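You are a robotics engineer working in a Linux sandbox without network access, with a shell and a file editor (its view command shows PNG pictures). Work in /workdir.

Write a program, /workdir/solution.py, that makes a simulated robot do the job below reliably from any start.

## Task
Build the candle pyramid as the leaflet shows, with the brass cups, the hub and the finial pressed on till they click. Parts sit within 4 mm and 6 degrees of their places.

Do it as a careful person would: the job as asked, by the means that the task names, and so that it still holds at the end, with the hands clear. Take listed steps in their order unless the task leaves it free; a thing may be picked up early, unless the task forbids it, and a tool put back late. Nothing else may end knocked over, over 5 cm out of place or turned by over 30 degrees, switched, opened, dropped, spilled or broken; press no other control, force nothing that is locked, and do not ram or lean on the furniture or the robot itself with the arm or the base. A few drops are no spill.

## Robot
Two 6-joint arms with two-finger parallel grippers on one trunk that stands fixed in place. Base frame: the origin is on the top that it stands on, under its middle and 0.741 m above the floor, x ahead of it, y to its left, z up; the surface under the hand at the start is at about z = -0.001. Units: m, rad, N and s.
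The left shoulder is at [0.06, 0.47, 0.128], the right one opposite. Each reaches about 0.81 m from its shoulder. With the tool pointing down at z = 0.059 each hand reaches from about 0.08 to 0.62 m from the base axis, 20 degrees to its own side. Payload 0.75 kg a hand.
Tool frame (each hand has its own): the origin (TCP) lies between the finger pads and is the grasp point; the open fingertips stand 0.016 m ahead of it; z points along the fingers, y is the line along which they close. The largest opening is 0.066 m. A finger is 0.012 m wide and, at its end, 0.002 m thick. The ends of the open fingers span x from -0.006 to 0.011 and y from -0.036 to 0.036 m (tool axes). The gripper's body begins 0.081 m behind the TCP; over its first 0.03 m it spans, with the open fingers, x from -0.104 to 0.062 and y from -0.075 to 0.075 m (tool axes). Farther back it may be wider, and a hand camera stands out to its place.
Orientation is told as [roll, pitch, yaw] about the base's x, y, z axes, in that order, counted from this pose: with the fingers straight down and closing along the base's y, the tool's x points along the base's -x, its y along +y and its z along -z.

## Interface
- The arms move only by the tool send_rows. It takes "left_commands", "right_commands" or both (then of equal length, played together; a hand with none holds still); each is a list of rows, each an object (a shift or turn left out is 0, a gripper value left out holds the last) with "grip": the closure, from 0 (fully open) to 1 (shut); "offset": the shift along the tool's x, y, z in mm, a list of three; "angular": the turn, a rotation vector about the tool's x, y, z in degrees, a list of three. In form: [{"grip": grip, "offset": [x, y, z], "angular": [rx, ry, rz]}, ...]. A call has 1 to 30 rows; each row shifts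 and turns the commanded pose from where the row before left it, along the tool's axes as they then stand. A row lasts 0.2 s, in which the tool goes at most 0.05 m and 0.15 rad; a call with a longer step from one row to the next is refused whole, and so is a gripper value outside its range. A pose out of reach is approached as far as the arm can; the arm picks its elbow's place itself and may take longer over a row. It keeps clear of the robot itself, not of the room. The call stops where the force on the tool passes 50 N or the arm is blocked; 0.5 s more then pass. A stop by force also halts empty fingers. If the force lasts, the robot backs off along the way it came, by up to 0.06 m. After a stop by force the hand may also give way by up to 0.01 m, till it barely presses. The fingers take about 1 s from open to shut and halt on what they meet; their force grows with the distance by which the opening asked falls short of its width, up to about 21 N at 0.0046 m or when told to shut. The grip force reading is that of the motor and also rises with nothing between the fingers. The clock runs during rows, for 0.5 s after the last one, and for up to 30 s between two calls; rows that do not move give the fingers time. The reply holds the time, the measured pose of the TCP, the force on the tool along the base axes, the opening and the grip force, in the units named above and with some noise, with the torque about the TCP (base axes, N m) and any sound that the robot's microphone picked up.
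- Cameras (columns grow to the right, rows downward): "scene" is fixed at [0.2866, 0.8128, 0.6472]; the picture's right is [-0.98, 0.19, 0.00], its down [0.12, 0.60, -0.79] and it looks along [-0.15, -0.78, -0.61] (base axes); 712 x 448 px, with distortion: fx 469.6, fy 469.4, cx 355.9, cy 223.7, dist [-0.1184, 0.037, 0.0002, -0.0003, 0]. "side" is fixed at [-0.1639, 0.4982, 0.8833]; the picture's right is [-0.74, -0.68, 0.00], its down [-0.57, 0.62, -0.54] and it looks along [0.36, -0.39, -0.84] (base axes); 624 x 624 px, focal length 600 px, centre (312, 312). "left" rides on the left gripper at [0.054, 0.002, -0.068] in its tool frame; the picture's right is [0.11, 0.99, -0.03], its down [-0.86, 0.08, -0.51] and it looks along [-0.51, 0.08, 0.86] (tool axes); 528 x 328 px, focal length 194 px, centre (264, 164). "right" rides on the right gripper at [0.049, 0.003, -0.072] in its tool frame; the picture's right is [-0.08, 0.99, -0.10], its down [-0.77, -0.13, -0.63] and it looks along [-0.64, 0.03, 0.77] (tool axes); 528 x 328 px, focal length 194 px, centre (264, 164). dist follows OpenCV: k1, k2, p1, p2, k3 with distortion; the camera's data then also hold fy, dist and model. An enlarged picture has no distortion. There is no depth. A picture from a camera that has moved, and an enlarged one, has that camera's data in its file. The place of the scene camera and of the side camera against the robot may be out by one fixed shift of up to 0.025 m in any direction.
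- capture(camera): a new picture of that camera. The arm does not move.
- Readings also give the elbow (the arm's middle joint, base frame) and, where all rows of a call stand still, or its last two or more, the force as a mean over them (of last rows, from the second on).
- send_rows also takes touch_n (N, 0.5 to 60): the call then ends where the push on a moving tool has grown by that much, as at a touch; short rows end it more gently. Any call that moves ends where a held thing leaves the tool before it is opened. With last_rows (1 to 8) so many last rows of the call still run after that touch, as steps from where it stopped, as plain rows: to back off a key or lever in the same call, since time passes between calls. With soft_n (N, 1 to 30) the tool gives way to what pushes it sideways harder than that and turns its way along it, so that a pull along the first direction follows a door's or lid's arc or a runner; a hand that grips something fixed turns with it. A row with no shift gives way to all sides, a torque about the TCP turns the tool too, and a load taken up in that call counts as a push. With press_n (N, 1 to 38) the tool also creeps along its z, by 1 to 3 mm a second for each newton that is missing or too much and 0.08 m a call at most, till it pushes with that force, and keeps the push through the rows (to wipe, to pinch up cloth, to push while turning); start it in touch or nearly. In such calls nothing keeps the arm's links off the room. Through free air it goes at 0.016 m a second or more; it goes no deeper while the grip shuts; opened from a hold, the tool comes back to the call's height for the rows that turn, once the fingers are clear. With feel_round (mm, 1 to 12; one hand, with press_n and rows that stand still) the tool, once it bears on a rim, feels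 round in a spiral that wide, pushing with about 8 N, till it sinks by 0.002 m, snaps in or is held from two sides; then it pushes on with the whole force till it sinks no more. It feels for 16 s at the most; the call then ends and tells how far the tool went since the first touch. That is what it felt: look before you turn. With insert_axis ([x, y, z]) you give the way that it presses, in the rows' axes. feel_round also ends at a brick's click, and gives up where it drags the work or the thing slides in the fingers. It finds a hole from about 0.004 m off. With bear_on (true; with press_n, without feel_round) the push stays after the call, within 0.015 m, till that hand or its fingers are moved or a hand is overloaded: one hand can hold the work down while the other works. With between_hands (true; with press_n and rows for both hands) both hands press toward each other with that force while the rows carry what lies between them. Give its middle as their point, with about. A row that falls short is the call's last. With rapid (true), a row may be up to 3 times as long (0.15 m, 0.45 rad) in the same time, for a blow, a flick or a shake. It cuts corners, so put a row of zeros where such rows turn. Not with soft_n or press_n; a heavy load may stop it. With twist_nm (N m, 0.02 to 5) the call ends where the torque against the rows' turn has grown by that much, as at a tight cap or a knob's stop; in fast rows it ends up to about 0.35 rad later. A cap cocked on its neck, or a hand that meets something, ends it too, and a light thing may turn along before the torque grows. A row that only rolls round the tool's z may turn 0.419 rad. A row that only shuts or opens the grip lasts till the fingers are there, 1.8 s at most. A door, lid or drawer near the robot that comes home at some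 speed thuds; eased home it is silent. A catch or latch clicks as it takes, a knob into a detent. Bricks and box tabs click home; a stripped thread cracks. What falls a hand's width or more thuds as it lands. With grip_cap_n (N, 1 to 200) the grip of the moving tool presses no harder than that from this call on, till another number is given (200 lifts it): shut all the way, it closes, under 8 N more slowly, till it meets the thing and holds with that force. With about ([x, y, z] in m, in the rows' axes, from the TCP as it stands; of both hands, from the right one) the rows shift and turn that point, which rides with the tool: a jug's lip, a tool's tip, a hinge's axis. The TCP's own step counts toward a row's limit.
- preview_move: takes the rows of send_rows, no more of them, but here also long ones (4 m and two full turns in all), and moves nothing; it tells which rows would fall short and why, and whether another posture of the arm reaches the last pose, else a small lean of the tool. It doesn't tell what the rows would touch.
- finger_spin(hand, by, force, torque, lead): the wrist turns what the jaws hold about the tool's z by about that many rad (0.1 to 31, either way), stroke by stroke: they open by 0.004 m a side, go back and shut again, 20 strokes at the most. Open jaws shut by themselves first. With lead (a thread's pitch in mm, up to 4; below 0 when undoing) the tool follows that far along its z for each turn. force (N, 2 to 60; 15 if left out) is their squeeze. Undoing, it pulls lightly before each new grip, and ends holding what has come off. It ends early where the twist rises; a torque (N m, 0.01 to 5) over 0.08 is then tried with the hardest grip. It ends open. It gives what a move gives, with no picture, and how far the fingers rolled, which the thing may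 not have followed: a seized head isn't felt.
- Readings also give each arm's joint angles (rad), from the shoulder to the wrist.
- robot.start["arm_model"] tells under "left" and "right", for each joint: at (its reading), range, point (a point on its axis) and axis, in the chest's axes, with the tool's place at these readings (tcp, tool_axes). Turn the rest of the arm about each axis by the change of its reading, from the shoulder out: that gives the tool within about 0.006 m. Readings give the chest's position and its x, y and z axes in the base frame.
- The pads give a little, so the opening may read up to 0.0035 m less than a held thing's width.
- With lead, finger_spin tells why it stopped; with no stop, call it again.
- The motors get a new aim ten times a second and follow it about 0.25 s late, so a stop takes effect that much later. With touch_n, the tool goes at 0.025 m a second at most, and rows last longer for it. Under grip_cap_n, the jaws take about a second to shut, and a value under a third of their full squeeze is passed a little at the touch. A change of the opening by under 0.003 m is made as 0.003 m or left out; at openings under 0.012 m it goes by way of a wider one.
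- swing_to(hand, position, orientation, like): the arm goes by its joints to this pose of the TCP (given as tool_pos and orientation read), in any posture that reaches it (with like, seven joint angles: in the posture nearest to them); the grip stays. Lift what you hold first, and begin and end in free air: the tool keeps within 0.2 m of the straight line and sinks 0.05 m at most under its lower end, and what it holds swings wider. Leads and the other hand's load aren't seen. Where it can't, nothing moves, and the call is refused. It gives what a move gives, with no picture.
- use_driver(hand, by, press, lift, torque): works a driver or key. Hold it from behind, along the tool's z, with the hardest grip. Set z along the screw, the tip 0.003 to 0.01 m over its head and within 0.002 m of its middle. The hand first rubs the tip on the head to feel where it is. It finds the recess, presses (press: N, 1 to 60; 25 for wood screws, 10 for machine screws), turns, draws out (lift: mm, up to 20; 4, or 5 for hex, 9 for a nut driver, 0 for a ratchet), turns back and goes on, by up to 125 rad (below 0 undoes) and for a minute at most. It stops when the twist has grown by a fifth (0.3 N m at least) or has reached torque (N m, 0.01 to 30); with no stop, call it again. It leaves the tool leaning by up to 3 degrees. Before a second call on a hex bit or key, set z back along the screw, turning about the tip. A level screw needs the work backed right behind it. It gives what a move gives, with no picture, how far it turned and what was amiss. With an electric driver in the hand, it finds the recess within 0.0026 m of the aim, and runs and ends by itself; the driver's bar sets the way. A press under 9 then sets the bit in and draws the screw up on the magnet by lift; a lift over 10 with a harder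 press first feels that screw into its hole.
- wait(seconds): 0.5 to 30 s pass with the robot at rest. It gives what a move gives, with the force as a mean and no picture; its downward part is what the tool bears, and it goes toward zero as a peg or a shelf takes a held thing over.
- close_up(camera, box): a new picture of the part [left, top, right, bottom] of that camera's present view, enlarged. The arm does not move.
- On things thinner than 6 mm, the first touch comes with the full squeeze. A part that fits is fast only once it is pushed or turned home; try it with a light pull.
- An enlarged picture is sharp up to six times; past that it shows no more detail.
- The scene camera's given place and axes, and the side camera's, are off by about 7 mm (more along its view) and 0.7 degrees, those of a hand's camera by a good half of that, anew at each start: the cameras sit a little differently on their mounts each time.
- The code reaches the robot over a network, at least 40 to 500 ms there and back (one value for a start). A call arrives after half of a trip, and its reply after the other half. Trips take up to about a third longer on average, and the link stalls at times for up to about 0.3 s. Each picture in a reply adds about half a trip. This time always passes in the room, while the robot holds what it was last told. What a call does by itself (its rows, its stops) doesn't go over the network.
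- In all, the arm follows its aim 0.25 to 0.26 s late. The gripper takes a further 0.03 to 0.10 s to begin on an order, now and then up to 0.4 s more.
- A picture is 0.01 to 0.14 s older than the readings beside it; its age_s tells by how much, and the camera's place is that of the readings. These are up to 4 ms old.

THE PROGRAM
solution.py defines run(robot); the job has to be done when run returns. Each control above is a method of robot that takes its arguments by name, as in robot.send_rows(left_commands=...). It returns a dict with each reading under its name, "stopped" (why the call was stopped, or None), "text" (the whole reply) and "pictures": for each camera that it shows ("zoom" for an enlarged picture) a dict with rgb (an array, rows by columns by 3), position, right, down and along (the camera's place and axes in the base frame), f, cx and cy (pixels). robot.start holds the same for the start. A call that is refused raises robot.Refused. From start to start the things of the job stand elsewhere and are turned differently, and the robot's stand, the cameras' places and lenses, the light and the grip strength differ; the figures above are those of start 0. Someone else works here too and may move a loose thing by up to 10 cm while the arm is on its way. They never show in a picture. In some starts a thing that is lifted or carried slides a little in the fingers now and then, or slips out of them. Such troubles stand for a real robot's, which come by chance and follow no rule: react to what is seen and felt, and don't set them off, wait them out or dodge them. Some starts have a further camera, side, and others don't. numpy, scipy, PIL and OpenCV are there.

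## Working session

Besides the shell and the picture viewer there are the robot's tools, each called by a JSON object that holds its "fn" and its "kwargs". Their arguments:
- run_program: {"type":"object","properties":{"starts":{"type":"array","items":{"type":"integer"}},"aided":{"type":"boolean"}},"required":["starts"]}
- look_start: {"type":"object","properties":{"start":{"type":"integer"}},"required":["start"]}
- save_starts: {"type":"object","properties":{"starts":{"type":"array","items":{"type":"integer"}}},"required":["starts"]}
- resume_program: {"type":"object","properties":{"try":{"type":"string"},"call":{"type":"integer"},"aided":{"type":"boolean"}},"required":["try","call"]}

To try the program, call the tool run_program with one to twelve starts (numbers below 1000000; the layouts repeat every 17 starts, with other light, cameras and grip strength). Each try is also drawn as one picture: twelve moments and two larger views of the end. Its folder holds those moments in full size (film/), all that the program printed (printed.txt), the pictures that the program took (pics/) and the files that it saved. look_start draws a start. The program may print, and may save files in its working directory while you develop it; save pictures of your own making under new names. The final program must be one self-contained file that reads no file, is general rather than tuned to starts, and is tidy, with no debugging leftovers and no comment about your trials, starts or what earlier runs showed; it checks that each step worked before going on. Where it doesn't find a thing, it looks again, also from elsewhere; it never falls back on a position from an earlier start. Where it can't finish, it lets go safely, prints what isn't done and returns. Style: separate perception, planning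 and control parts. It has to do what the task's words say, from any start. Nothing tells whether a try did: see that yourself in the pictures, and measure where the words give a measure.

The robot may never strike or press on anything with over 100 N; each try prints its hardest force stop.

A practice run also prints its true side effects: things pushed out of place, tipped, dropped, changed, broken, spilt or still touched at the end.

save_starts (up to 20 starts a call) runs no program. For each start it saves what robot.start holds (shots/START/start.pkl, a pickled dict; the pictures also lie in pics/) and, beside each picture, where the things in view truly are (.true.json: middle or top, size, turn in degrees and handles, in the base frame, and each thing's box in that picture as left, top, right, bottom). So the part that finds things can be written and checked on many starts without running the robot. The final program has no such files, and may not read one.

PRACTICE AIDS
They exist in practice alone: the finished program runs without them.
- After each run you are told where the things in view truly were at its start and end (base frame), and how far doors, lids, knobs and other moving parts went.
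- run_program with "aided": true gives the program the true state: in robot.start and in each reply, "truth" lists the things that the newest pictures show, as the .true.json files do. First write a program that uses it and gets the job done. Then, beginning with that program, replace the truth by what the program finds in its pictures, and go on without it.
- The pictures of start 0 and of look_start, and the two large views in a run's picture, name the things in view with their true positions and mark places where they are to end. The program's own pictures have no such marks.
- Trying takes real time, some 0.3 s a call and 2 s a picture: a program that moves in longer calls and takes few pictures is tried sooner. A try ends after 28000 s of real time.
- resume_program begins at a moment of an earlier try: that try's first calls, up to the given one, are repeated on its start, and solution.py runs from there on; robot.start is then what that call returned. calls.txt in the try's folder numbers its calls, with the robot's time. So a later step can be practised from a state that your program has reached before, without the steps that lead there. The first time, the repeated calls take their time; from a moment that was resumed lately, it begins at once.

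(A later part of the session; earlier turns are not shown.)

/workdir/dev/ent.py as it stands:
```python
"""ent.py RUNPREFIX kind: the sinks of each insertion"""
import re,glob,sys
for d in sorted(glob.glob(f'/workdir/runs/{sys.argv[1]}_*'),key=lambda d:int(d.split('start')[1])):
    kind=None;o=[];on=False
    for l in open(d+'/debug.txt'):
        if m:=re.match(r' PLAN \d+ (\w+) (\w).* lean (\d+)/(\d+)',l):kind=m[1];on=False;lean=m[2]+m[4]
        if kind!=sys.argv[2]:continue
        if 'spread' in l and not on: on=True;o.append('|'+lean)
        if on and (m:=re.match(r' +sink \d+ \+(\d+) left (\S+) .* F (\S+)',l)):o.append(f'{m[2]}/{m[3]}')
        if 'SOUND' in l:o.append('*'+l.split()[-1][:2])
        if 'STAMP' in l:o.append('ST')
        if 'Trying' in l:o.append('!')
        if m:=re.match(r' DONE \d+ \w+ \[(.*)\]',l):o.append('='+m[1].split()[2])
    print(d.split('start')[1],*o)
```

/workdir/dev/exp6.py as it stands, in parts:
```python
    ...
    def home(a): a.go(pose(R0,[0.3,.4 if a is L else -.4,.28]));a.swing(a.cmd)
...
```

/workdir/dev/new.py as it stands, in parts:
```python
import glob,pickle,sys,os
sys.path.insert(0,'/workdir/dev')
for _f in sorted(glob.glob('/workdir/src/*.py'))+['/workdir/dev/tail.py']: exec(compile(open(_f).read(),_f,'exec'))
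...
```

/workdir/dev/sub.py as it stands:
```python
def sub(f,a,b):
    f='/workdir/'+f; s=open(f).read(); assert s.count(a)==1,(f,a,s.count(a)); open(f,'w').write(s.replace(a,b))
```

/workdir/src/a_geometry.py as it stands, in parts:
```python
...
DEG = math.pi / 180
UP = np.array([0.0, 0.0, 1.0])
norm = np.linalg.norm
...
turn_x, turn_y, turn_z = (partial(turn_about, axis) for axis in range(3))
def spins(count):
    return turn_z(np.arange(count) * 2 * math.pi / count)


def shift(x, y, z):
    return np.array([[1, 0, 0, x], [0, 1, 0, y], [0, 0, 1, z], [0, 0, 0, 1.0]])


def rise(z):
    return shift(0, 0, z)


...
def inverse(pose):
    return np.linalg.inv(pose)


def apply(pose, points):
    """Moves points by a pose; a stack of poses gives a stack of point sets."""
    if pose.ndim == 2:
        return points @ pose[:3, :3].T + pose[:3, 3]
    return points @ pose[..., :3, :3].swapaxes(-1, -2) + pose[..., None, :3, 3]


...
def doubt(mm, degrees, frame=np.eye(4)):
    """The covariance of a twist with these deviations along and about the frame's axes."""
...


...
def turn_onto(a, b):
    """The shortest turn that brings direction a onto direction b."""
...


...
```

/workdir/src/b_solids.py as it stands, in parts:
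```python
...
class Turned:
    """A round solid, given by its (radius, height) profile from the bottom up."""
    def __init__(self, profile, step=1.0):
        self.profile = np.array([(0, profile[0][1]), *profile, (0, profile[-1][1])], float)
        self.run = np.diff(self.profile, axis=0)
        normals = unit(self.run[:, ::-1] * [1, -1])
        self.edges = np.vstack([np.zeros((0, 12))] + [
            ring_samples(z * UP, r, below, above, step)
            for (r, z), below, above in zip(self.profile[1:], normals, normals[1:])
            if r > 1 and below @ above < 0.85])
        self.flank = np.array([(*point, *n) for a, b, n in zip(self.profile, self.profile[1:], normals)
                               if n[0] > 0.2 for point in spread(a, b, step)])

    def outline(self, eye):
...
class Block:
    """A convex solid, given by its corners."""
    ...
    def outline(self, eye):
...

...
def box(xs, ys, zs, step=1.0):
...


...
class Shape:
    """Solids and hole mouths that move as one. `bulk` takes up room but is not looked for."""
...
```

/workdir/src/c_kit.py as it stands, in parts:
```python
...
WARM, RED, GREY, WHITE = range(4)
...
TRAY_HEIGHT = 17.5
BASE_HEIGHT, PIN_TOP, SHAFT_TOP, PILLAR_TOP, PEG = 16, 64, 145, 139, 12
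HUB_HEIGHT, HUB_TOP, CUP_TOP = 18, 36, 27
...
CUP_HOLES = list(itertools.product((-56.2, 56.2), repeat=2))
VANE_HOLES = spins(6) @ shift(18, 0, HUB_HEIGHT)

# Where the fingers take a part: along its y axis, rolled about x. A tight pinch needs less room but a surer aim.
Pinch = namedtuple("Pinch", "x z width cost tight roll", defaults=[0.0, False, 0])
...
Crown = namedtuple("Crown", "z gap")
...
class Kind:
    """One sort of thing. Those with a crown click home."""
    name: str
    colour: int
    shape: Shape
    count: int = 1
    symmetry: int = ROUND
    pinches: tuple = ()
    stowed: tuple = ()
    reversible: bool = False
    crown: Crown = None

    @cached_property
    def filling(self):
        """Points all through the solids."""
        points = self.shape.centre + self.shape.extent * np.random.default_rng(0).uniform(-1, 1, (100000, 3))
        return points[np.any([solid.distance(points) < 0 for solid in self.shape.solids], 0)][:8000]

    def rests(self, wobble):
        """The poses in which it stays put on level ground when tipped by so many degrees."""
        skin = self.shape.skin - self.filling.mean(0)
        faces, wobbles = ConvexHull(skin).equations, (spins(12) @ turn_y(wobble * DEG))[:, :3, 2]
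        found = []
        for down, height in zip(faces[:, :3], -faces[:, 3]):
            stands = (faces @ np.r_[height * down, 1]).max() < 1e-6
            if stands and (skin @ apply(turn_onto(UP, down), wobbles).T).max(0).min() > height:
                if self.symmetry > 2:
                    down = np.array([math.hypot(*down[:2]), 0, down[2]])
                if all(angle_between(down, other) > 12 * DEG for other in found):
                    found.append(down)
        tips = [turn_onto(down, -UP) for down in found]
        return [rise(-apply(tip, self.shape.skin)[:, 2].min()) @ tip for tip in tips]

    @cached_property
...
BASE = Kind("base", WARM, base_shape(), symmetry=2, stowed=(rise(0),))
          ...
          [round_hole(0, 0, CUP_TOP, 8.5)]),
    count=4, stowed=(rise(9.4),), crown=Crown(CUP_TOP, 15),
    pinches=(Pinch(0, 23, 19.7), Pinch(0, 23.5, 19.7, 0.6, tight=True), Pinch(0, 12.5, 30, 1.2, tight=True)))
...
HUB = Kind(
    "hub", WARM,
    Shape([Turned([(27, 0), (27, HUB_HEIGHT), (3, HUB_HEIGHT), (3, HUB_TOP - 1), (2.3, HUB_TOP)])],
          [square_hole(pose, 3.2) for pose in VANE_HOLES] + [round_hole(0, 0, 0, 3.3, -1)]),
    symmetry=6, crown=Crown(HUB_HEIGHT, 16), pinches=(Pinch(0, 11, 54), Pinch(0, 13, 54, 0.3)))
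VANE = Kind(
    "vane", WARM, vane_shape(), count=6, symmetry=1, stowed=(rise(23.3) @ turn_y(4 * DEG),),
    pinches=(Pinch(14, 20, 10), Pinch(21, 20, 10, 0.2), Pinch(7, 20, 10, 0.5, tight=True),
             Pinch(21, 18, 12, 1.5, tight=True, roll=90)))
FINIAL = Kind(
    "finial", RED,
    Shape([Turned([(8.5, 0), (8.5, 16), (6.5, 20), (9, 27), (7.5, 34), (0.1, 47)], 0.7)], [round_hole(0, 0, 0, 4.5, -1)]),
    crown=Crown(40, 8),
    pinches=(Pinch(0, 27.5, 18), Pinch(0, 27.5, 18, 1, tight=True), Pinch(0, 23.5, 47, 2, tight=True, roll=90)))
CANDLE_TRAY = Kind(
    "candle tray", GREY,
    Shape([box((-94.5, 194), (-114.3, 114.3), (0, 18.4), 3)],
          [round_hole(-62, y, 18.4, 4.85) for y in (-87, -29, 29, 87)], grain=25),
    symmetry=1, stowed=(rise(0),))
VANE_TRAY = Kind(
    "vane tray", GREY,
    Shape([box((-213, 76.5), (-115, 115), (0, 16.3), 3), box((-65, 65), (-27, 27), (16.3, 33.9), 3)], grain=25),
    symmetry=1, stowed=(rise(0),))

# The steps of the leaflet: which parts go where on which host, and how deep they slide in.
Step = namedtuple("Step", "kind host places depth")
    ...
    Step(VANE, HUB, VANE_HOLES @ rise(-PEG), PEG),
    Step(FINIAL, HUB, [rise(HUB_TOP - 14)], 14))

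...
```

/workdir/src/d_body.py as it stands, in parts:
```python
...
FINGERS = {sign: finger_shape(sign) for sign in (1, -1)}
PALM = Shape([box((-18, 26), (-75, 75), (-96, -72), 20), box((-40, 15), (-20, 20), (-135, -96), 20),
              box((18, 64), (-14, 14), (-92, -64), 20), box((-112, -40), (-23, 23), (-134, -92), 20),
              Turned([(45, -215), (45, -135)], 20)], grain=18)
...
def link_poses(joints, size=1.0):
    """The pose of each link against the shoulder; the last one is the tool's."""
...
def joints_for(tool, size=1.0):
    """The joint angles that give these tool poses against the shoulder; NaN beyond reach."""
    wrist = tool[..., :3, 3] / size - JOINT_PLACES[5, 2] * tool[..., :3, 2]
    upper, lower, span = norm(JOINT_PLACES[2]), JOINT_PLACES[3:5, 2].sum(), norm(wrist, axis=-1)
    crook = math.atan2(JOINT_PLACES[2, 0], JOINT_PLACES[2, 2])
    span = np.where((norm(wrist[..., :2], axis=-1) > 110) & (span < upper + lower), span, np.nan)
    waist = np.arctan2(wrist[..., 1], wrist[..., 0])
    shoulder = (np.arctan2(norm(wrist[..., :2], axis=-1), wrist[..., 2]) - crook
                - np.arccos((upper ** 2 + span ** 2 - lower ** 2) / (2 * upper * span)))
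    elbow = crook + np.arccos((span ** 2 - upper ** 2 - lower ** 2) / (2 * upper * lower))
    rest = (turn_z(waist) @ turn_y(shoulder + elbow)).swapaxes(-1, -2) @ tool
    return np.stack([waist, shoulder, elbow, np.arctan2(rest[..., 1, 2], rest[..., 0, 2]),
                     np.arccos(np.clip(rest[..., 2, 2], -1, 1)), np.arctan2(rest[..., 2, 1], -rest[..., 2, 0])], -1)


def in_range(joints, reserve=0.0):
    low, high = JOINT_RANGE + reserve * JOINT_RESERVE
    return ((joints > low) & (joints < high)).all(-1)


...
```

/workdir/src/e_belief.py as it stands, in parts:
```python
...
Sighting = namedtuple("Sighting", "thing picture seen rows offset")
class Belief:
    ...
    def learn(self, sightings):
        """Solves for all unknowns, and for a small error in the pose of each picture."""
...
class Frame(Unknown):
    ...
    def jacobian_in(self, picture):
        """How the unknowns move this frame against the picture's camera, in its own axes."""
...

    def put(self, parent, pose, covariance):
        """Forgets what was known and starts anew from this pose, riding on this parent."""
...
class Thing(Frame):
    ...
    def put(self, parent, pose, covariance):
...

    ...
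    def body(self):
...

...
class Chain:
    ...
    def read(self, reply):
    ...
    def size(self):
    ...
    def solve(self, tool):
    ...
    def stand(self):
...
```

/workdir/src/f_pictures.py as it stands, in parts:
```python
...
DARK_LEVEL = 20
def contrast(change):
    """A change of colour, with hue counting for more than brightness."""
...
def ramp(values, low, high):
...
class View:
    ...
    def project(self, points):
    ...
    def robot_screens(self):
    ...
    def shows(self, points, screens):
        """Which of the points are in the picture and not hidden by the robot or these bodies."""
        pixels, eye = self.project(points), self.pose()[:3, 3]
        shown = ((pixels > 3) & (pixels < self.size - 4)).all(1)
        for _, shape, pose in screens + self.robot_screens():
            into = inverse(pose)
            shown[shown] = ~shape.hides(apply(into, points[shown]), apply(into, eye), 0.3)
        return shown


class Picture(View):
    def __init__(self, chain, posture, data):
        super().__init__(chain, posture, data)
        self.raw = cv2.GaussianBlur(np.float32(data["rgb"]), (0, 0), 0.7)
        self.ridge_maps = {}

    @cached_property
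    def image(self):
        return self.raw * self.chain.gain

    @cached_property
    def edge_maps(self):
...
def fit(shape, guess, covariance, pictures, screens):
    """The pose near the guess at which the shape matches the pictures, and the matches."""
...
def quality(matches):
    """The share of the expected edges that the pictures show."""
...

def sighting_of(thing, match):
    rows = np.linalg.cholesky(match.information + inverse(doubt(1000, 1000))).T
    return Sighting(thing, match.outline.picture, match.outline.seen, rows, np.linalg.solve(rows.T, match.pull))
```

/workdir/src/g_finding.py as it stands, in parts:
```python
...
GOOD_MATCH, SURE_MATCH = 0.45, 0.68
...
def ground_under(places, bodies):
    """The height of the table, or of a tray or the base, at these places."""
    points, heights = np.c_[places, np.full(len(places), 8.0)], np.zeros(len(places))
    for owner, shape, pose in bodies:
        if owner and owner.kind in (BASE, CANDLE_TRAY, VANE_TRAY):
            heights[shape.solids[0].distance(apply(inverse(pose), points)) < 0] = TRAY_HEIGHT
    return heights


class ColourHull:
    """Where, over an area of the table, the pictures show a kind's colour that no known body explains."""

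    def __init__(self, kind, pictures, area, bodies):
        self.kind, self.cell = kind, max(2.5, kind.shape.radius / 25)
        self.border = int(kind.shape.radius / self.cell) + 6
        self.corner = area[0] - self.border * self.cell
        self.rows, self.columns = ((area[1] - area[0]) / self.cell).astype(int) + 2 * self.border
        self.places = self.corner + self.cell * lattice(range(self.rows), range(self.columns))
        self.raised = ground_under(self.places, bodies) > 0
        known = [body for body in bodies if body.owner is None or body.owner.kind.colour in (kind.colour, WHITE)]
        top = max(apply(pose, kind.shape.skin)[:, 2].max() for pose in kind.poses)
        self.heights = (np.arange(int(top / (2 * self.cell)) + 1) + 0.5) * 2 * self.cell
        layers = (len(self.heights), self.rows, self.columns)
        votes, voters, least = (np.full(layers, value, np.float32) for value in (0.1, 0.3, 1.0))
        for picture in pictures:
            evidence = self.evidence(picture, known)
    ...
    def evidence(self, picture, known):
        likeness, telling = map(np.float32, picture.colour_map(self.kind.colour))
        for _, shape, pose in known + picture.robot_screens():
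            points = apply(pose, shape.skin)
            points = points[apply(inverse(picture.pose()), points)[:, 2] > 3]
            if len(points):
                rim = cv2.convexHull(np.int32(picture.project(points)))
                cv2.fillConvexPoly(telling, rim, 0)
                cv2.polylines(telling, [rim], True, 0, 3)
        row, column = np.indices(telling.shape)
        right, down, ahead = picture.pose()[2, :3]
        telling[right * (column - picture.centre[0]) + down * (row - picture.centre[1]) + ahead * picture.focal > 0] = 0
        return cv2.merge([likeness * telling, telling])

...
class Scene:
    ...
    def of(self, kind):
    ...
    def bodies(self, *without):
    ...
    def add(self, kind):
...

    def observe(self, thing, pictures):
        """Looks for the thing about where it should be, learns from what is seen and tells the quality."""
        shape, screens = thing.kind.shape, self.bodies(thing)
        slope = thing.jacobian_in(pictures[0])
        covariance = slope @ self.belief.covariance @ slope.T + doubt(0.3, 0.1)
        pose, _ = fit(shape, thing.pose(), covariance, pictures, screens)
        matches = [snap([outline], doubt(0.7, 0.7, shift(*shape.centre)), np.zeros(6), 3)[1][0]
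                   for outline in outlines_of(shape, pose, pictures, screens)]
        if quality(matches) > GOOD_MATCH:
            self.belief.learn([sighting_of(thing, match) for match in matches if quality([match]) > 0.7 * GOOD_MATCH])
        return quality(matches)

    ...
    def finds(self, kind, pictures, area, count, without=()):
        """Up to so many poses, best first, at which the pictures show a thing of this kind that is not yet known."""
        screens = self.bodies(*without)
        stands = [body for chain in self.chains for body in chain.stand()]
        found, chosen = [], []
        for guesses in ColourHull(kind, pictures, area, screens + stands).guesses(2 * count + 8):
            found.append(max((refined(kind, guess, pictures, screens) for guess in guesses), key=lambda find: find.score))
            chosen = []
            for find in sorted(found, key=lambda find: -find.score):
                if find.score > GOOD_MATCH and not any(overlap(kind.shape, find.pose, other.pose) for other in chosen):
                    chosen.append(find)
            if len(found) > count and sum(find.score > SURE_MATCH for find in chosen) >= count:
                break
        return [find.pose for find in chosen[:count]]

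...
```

View /workdir/view/pv.png

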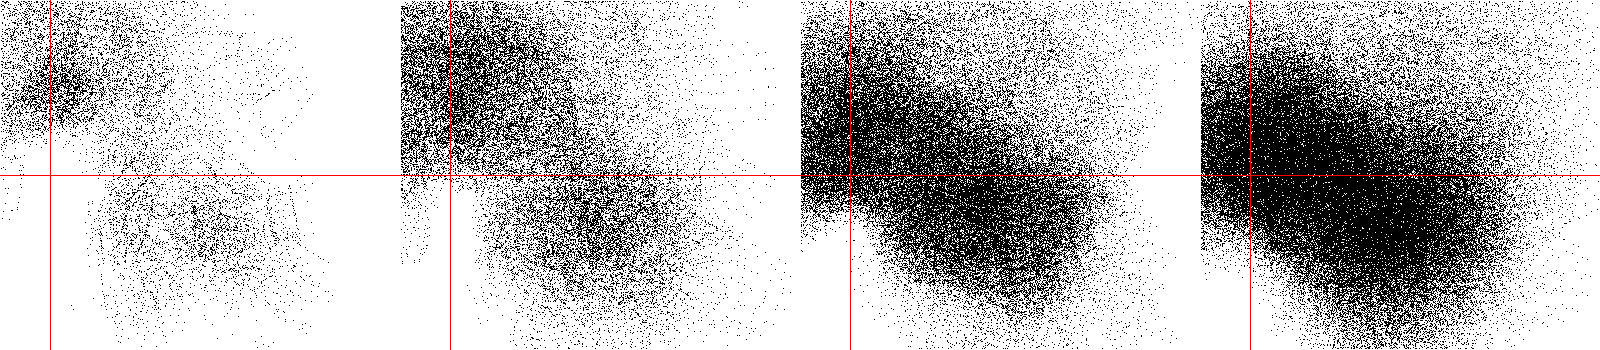

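```bash
cd /workdir; grep -l REAR runs/*/solution.py | head -3; for f in $(grep -l REAR runs/*/solution.py | head -1); do grep -n -B1 -A1 '^REAR' $f | cut -c1-200; done; grep -a -h 'STOP' runs/00*/printed.txt runs/01*/printed.txt runs/01*/debug.txt 2>/dev/null | cut -c1-150 | head -12
```

```text
runs/012_start0/solution.py
runs/012_start13/solution.py
runs/013_start18/solution.py
STOP stopped in row 10 (left hand): the held thing left the tool; the commanded pose is now the measured one
STOP stopped in row 6 (left hand): the force on the tool passed its limit at 61 N (the readings are from after the stop); the commanded pose is now th
STOP stopped in row 8 (right hand): the held thing left the tool; the commanded pose is now the measured one
STOP stopped in row 3 (right hand): the force on the tool passed its limit at 68 N (the readings are from after the stop); the commanded pose is now t
STOP stopped in row 7 (right hand): the force on the tool changed by as much as was asked; the commanded pose now lies on the row's line, as far along
STOP stopped in row 6 (right hand): the force on the tool changed by as much as was asked; the commanded pose now lies on the row's line, as far along
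STOP stopped in row 5 (left hand): the force on the tool changed by as much as was asked; the commanded pose now lies on the row's line, as far along 
```

```bash
cd /workdir && grep -l '^REAR' runs/*/solution.py | head -2; grep -h -e '^REAR' -e '^WALL' -e '^ROOM' -e '^MAST' -A1 runs/012_start0/solution.py runs/018*/solution.py | grep -e box -e Turned | cut -c1-220 | sort -u; grep -a -l 'passed its limit' runs/*/printed.txt runs/*/debug.txt
```

```text
runs/016_start24/solution.py
runs/017_start24/solution.py
MAST = Shape([Turned([(55, 0), (55, 130), (35, 150), (20, 400)], 20)], grain=35)
REAR = Shape([box((-400, -10), (-300, 300), (0, 900), 200)], grain=200)
UNSEEN = Shape([box((0, 900), (-600, 600), (0, 170), 200), box((450, 900), (-600, 600), (0, 270), 200)], grain=200)
WALL = Shape([box((690, 900), (-900, 900), (0, 900), 200), box((560, 900), (-900, 900), (430, 900), 200)], grain=200)
runs/009_start0/printed.txt
```

View /workdir/start0/pics/000_scene.png

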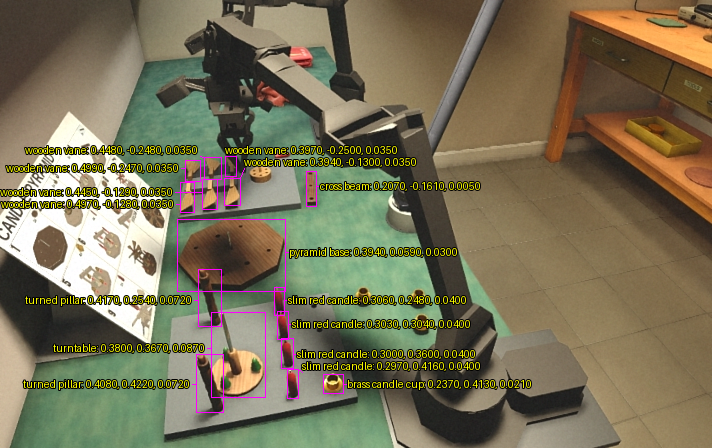

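```bash
cd /workdir && cp -r src /tmp/src021
cd dev && for k in candle pillar beam turntable; do python ent.py 021 $k | tr '|' '\n' | grep = | sed 's/ !//g' | awk -v k=$k '{split($(NF-1),a,"/"); if(a[1]>mx)mx=a[1]; if(mn==""||a[1]<mn)mn=a[1]; n++; e+=NF-3} END{print k,n,"entries",e,"final left",mn,mx}'; done
cat > /tmp/e1.py <<'EOF'
import sys;sys.path.insert(0,'/workdir/dev')
from sub import sub
sub('src/b_solids.py',"if r > 1 and below @ above < 0.85])","if r > 1 and below @ above < 0.999])")
# kit
sub('src/c_kit.py','''    """One sort of thing. Those with a crown click home."""''','''    """One sort of thing. `push` is how hard it may be pushed home while pinched, before it would slip."""''')
sub('src/c_kit.py','''    crown: Crown = None
''','''    crown: Crown = None
    clicks: bool = False
    push: float = 9
''')
sub('src/c_kit.py',"crown=Crown(CUP_TOP, 15),","crown=Crown(CUP_TOP, 15), clicks=True, push=24,")
sub('src/c_kit.py',"crown=Crown(HUB_HEIGHT, 16), pinches","crown=Crown(HUB_HEIGHT, 16), clicks=True, push=24, pinches")
sub('src/c_kit.py',"    crown=Crown(40, 8),\n","    crown=Crown(40, 8), clicks=True, push=11,\n")
sub('src/c_kit.py',"stowed=(rise(23.3) @ turn_y(4 * DEG),),","stowed=(rise(23.3) @ VANE_DROOP,), crown=Crown(24, 0),")
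sub('src/c_kit.py',"VANE_HOLES = spins(6) @ shift(18, 0, HUB_HEIGHT)\n","VANE_HOLES = spins(6) @ shift(18, 0, HUB_HEIGHT)\nVANE_DROOP = rise(PEG / 2) @ turn_y(3.4 * DEG) @ rise(-PEG / 2)\n")
s=open('/workdir/src/c_kit.py').read()
a=s.index('CANDLE_TRAY = Kind(');b=s.index('# The steps of the leaflet')
s=s[:a]+'''TRAY = Kind(
    "tray", GREY, Shape([box((-144.5, 144.5), (-114.6, 114.6), (0, TRAY_HEIGHT), 3)], grain=25),
    count=2, symmetry=2, stowed=(rise(0),))
RACK = Kind("vane rack", None, Shape([box((3, 133), (-27, 27), (TRAY_HEIGHT, 34), 3)], grain=25))
ROTOR_SWEEP = Shape([Turned([(111, 8), (111, 34)], 20)], grain=35)

'''+s[b:]
open('/workdir/src/c_kit.py','w').write(s)
sub('src/c_kit.py',"Step(FINIAL, HUB, [rise(HUB_TOP - 14)], 14))","Step(FINIAL, HUB, [rise(HUB_HEIGHT)], HUB_TOP - HUB_HEIGHT))")
sub('src/c_kit.py','''        tips = [turn_onto(down, -UP) for down in found]
        return [rise(-apply(tip, self.shape.skin)[:, 2].min()) @ tip for tip in tips]
''','''        return [self.grounded(turn_onto(down, -UP)) for down in found]

    def grounded(self, pose):
        return rise(-apply(pose, self.shape.skin)[:, 2].min()) @ pose
''')
# body
sub('src/d_body.py','''MAST = Shape([Turned([(55, 0), (55, 130), (35, 150), (20, 400)], 20)], grain=35)
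''','''MAST = Shape([Turned([(55, 0), (55, 130), (35, 150), (20, 400)], 20), box((-400, 0), (-55, 55), (0, 900), 200)], grain=200)
GUARD_RADIUS, GUARD_TOP = 114, -37
''')
sub('src/d_body.py','''against the shoulder; NaN beyond reach."""''','''against the shoulder; beyond reach, those of the stretched arm."""''')
sub('src/d_body.py','''    span = np.where((norm(wrist[..., :2], axis=-1) > 110) & (span < upper + lower), span, np.nan)
''','''    span = np.clip(span, 10, upper + lower - 1e-3)
''')
sub('src/d_body.py','''    return ((joints > low) & (joints < high)).all(-1)
''','''    wrist_reach = 59.6 * np.cos(joints[..., 1]) + 300 * (np.sin(joints[..., 1]) + np.sin(joints[..., 1] + joints[..., 2]))
    return ((joints > low) & (joints < high)).all(-1) & (wrist_reach > 115 - 25 * reserve)


def guard_room(joints, gap):
    """How far the hand is from the drum round the arm's foot that the robot keeps it out of."""
    skin = np.vstack([PALM.skin] + [finger.skin + (0, sign * gap / 2, 0) for sign, finger in FINGERS.items()])[::3]
    x, y, z = np.moveaxis(apply(link_poses(joints)[-1], skin), -1, 0)
    return np.maximum(np.hypot(x, y) - GUARD_RADIUS, z - GUARD_TOP).min(-1)
''')
# pictures / finding
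sub('src/f_pictures.py','''def sighting_of(thing, match):
    rows = np.linalg.cholesky(match.information + inverse(doubt(1000, 1000))).T
    return Sighting(thing, match.outline.picture, match.outline.seen, rows, np.linalg.solve(rows.T, match.pull))''','''def sighting_of(thing, match, slack=0):
    covariance = inverse(match.information + inverse(doubt(300, 300)))
    rows = np.linalg.cholesky(inverse(covariance + slack)).T
    return Sighting(thing, match.outline.picture, match.outline.seen, rows, rows @ covariance @ match.pull)''')
sub('src/g_finding.py',"(BASE, CANDLE_TRAY, VANE_TRAY)","(BASE, TRAY)")
sub('src/g_finding.py','''    def observe(self, thing, pictures):
        """Looks for the thing about where it should be, learns from what is seen and tells the quality."""
        shape, screens = thing.kind.shape, self.bodies(thing)
        slope = thing.jacobian_in(pictures[0])
        covariance = slope @ self.belief.covariance @ slope.T + doubt(0.3, 0.1)
        pose, _ = fit(shape, thing.pose(), covariance, pictures, screens)
''','''    def add_rack(self):
        """Puts the rack, which the vanes hide, at that end of a tray where they stand."""
        middle = np.median([vane.pose()[:3, 3] for vane in self.of(VANE)], 0)
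        tray, pose = min(((tray, tray.pose() @ spin) for tray in self.of(TRAY) for spin in spins(2)),
                         key=lambda option: norm(apply(option[1], RACK.shape.centre) - middle))
        self.add(RACK).put(tray, pose, doubt(1, 1))

    def doubt_in(self, picture, thing):
        slope = thing.jacobian_in(picture)
        return slope @ self.belief.covariance @ slope.T + doubt(0.3, 0.1)

    def observe_rotor(self, hub, vanes, pictures):
        """The vanes hide the hub's holes, but show within their play how it is turned."""
        shape = Shape(HUB.shape.solids + [Block(apply(vane.seat.place @ VANE_DROOP, solid.corners))
                                          for vane in vanes for solid in VANE.shape.solids[1:]], [HUB.shape.holes], grain=20)
        _, matches = fit(shape, hub.pose(), self.doubt_in(pictures[0], hub), pictures, self.bodies(hub, *vanes))
        if quality(matches) > 0.8 * GOOD_MATCH:
            self.belief.learn([sighting_of(hub, match, doubt(2, (3, 3, 1))) for match in matches])

    def observe(self, thing, pictures):
        """Looks for the thing about where it should be, learns from what is seen and tells the quality."""
        if vanes := [vane for vane in self.of(VANE) if vane.seat and vane.parent is thing]:
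            self.observe_rotor(thing, vanes, pictures)
        shape, screens = thing.kind.shape, self.bodies(thing)
        pose, _ = fit(shape, thing.pose(), self.doubt_in(pictures[0], thing), pictures, screens)
''')
sub('src/g_finding.py','''        for _, shape, pose in known + picture.robot_screens():
            points = apply(pose, shape.skin)
            points = points[apply(inverse(picture.pose()), points)[:, 2] > 3]
            if len(points):
                rim = cv2.convexHull(np.int32(picture.project(points)))
                cv2.fillConvexPoly(telling, rim, 0)
                cv2.polylines(telling, [rim], True, 0, 3)
''','''        for body in known + picture.robot_screens():
            covered = picture.covered_by(body)
            if body.shape is BASE.shape and self.on_base and covered.any():
                tones = np.log(picture.image[covered] + DARK_LEVEL)
                likeness[covered] *= ramp(norm(contrast(tones - np.median(tones, 0)), axis=1), 0.35, 0.7)
            else:
                telling[covered] = 0
''')
sub('src/g_finding.py','''    """Where, over an area of the table, the pictures show a kind's colour that no known body explains."""

    def __init__(self, kind, pictures, area, bodies):
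        self.kind, self.cell = kind, max(2.5, kind.shape.radius / 25)
''','''    """Where, over an area of the table, the pictures show a kind's colour that no known body explains.

    With `on_base`, what stands out from the base's wood counts too.
    """

    def __init__(self, kind, pictures, area, bodies, on_base):
        self.kind, self.cell, self.on_base = kind, max(2.5, kind.shape.radius / 25), on_base
''')
sub('src/g_finding.py',"ColourHull(kind, pictures, area, screens + stands)","ColourHull(kind, pictures, area, screens + stands, self.surveyed)")
sub('src/f_pictures.py','''        return shown


class Picture''','''        return shown

    def covered_by(self, body):
        """The pixels within the body's convex outline."""
        points, mask = apply(body.pose, body.shape.skin), np.zeros(self.size[::-1], np.uint8)
        points = points[apply(inverse(self.pose()), points)[:, 2] > 3]
        if len(points):
            rim = cv2.convexHull(np.int32(self.project(points)))
            cv2.fillConvexPoly(mask, rim, 1)
            cv2.polylines(mask, [rim], True, 1, 3)
        return mask > 0


class Picture''')
EOF
cat sub.py; cd /workdir && python /tmp/e1.py
```

```text
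candle 36 entries 36 final left 3.4 4.8
pillar 22 entries 22 final left 4.7 5.8
beam 11 entries 16 final left 4.8 27
turntable 11 entries 11 final left 4.3 5.1
def sub(f,a,b):
    f='/workdir/'+f; s=open(f).read(); assert s.count(a)==1,(f,a,s.count(a)); open(f,'w').write(s.replace(a,b))
```

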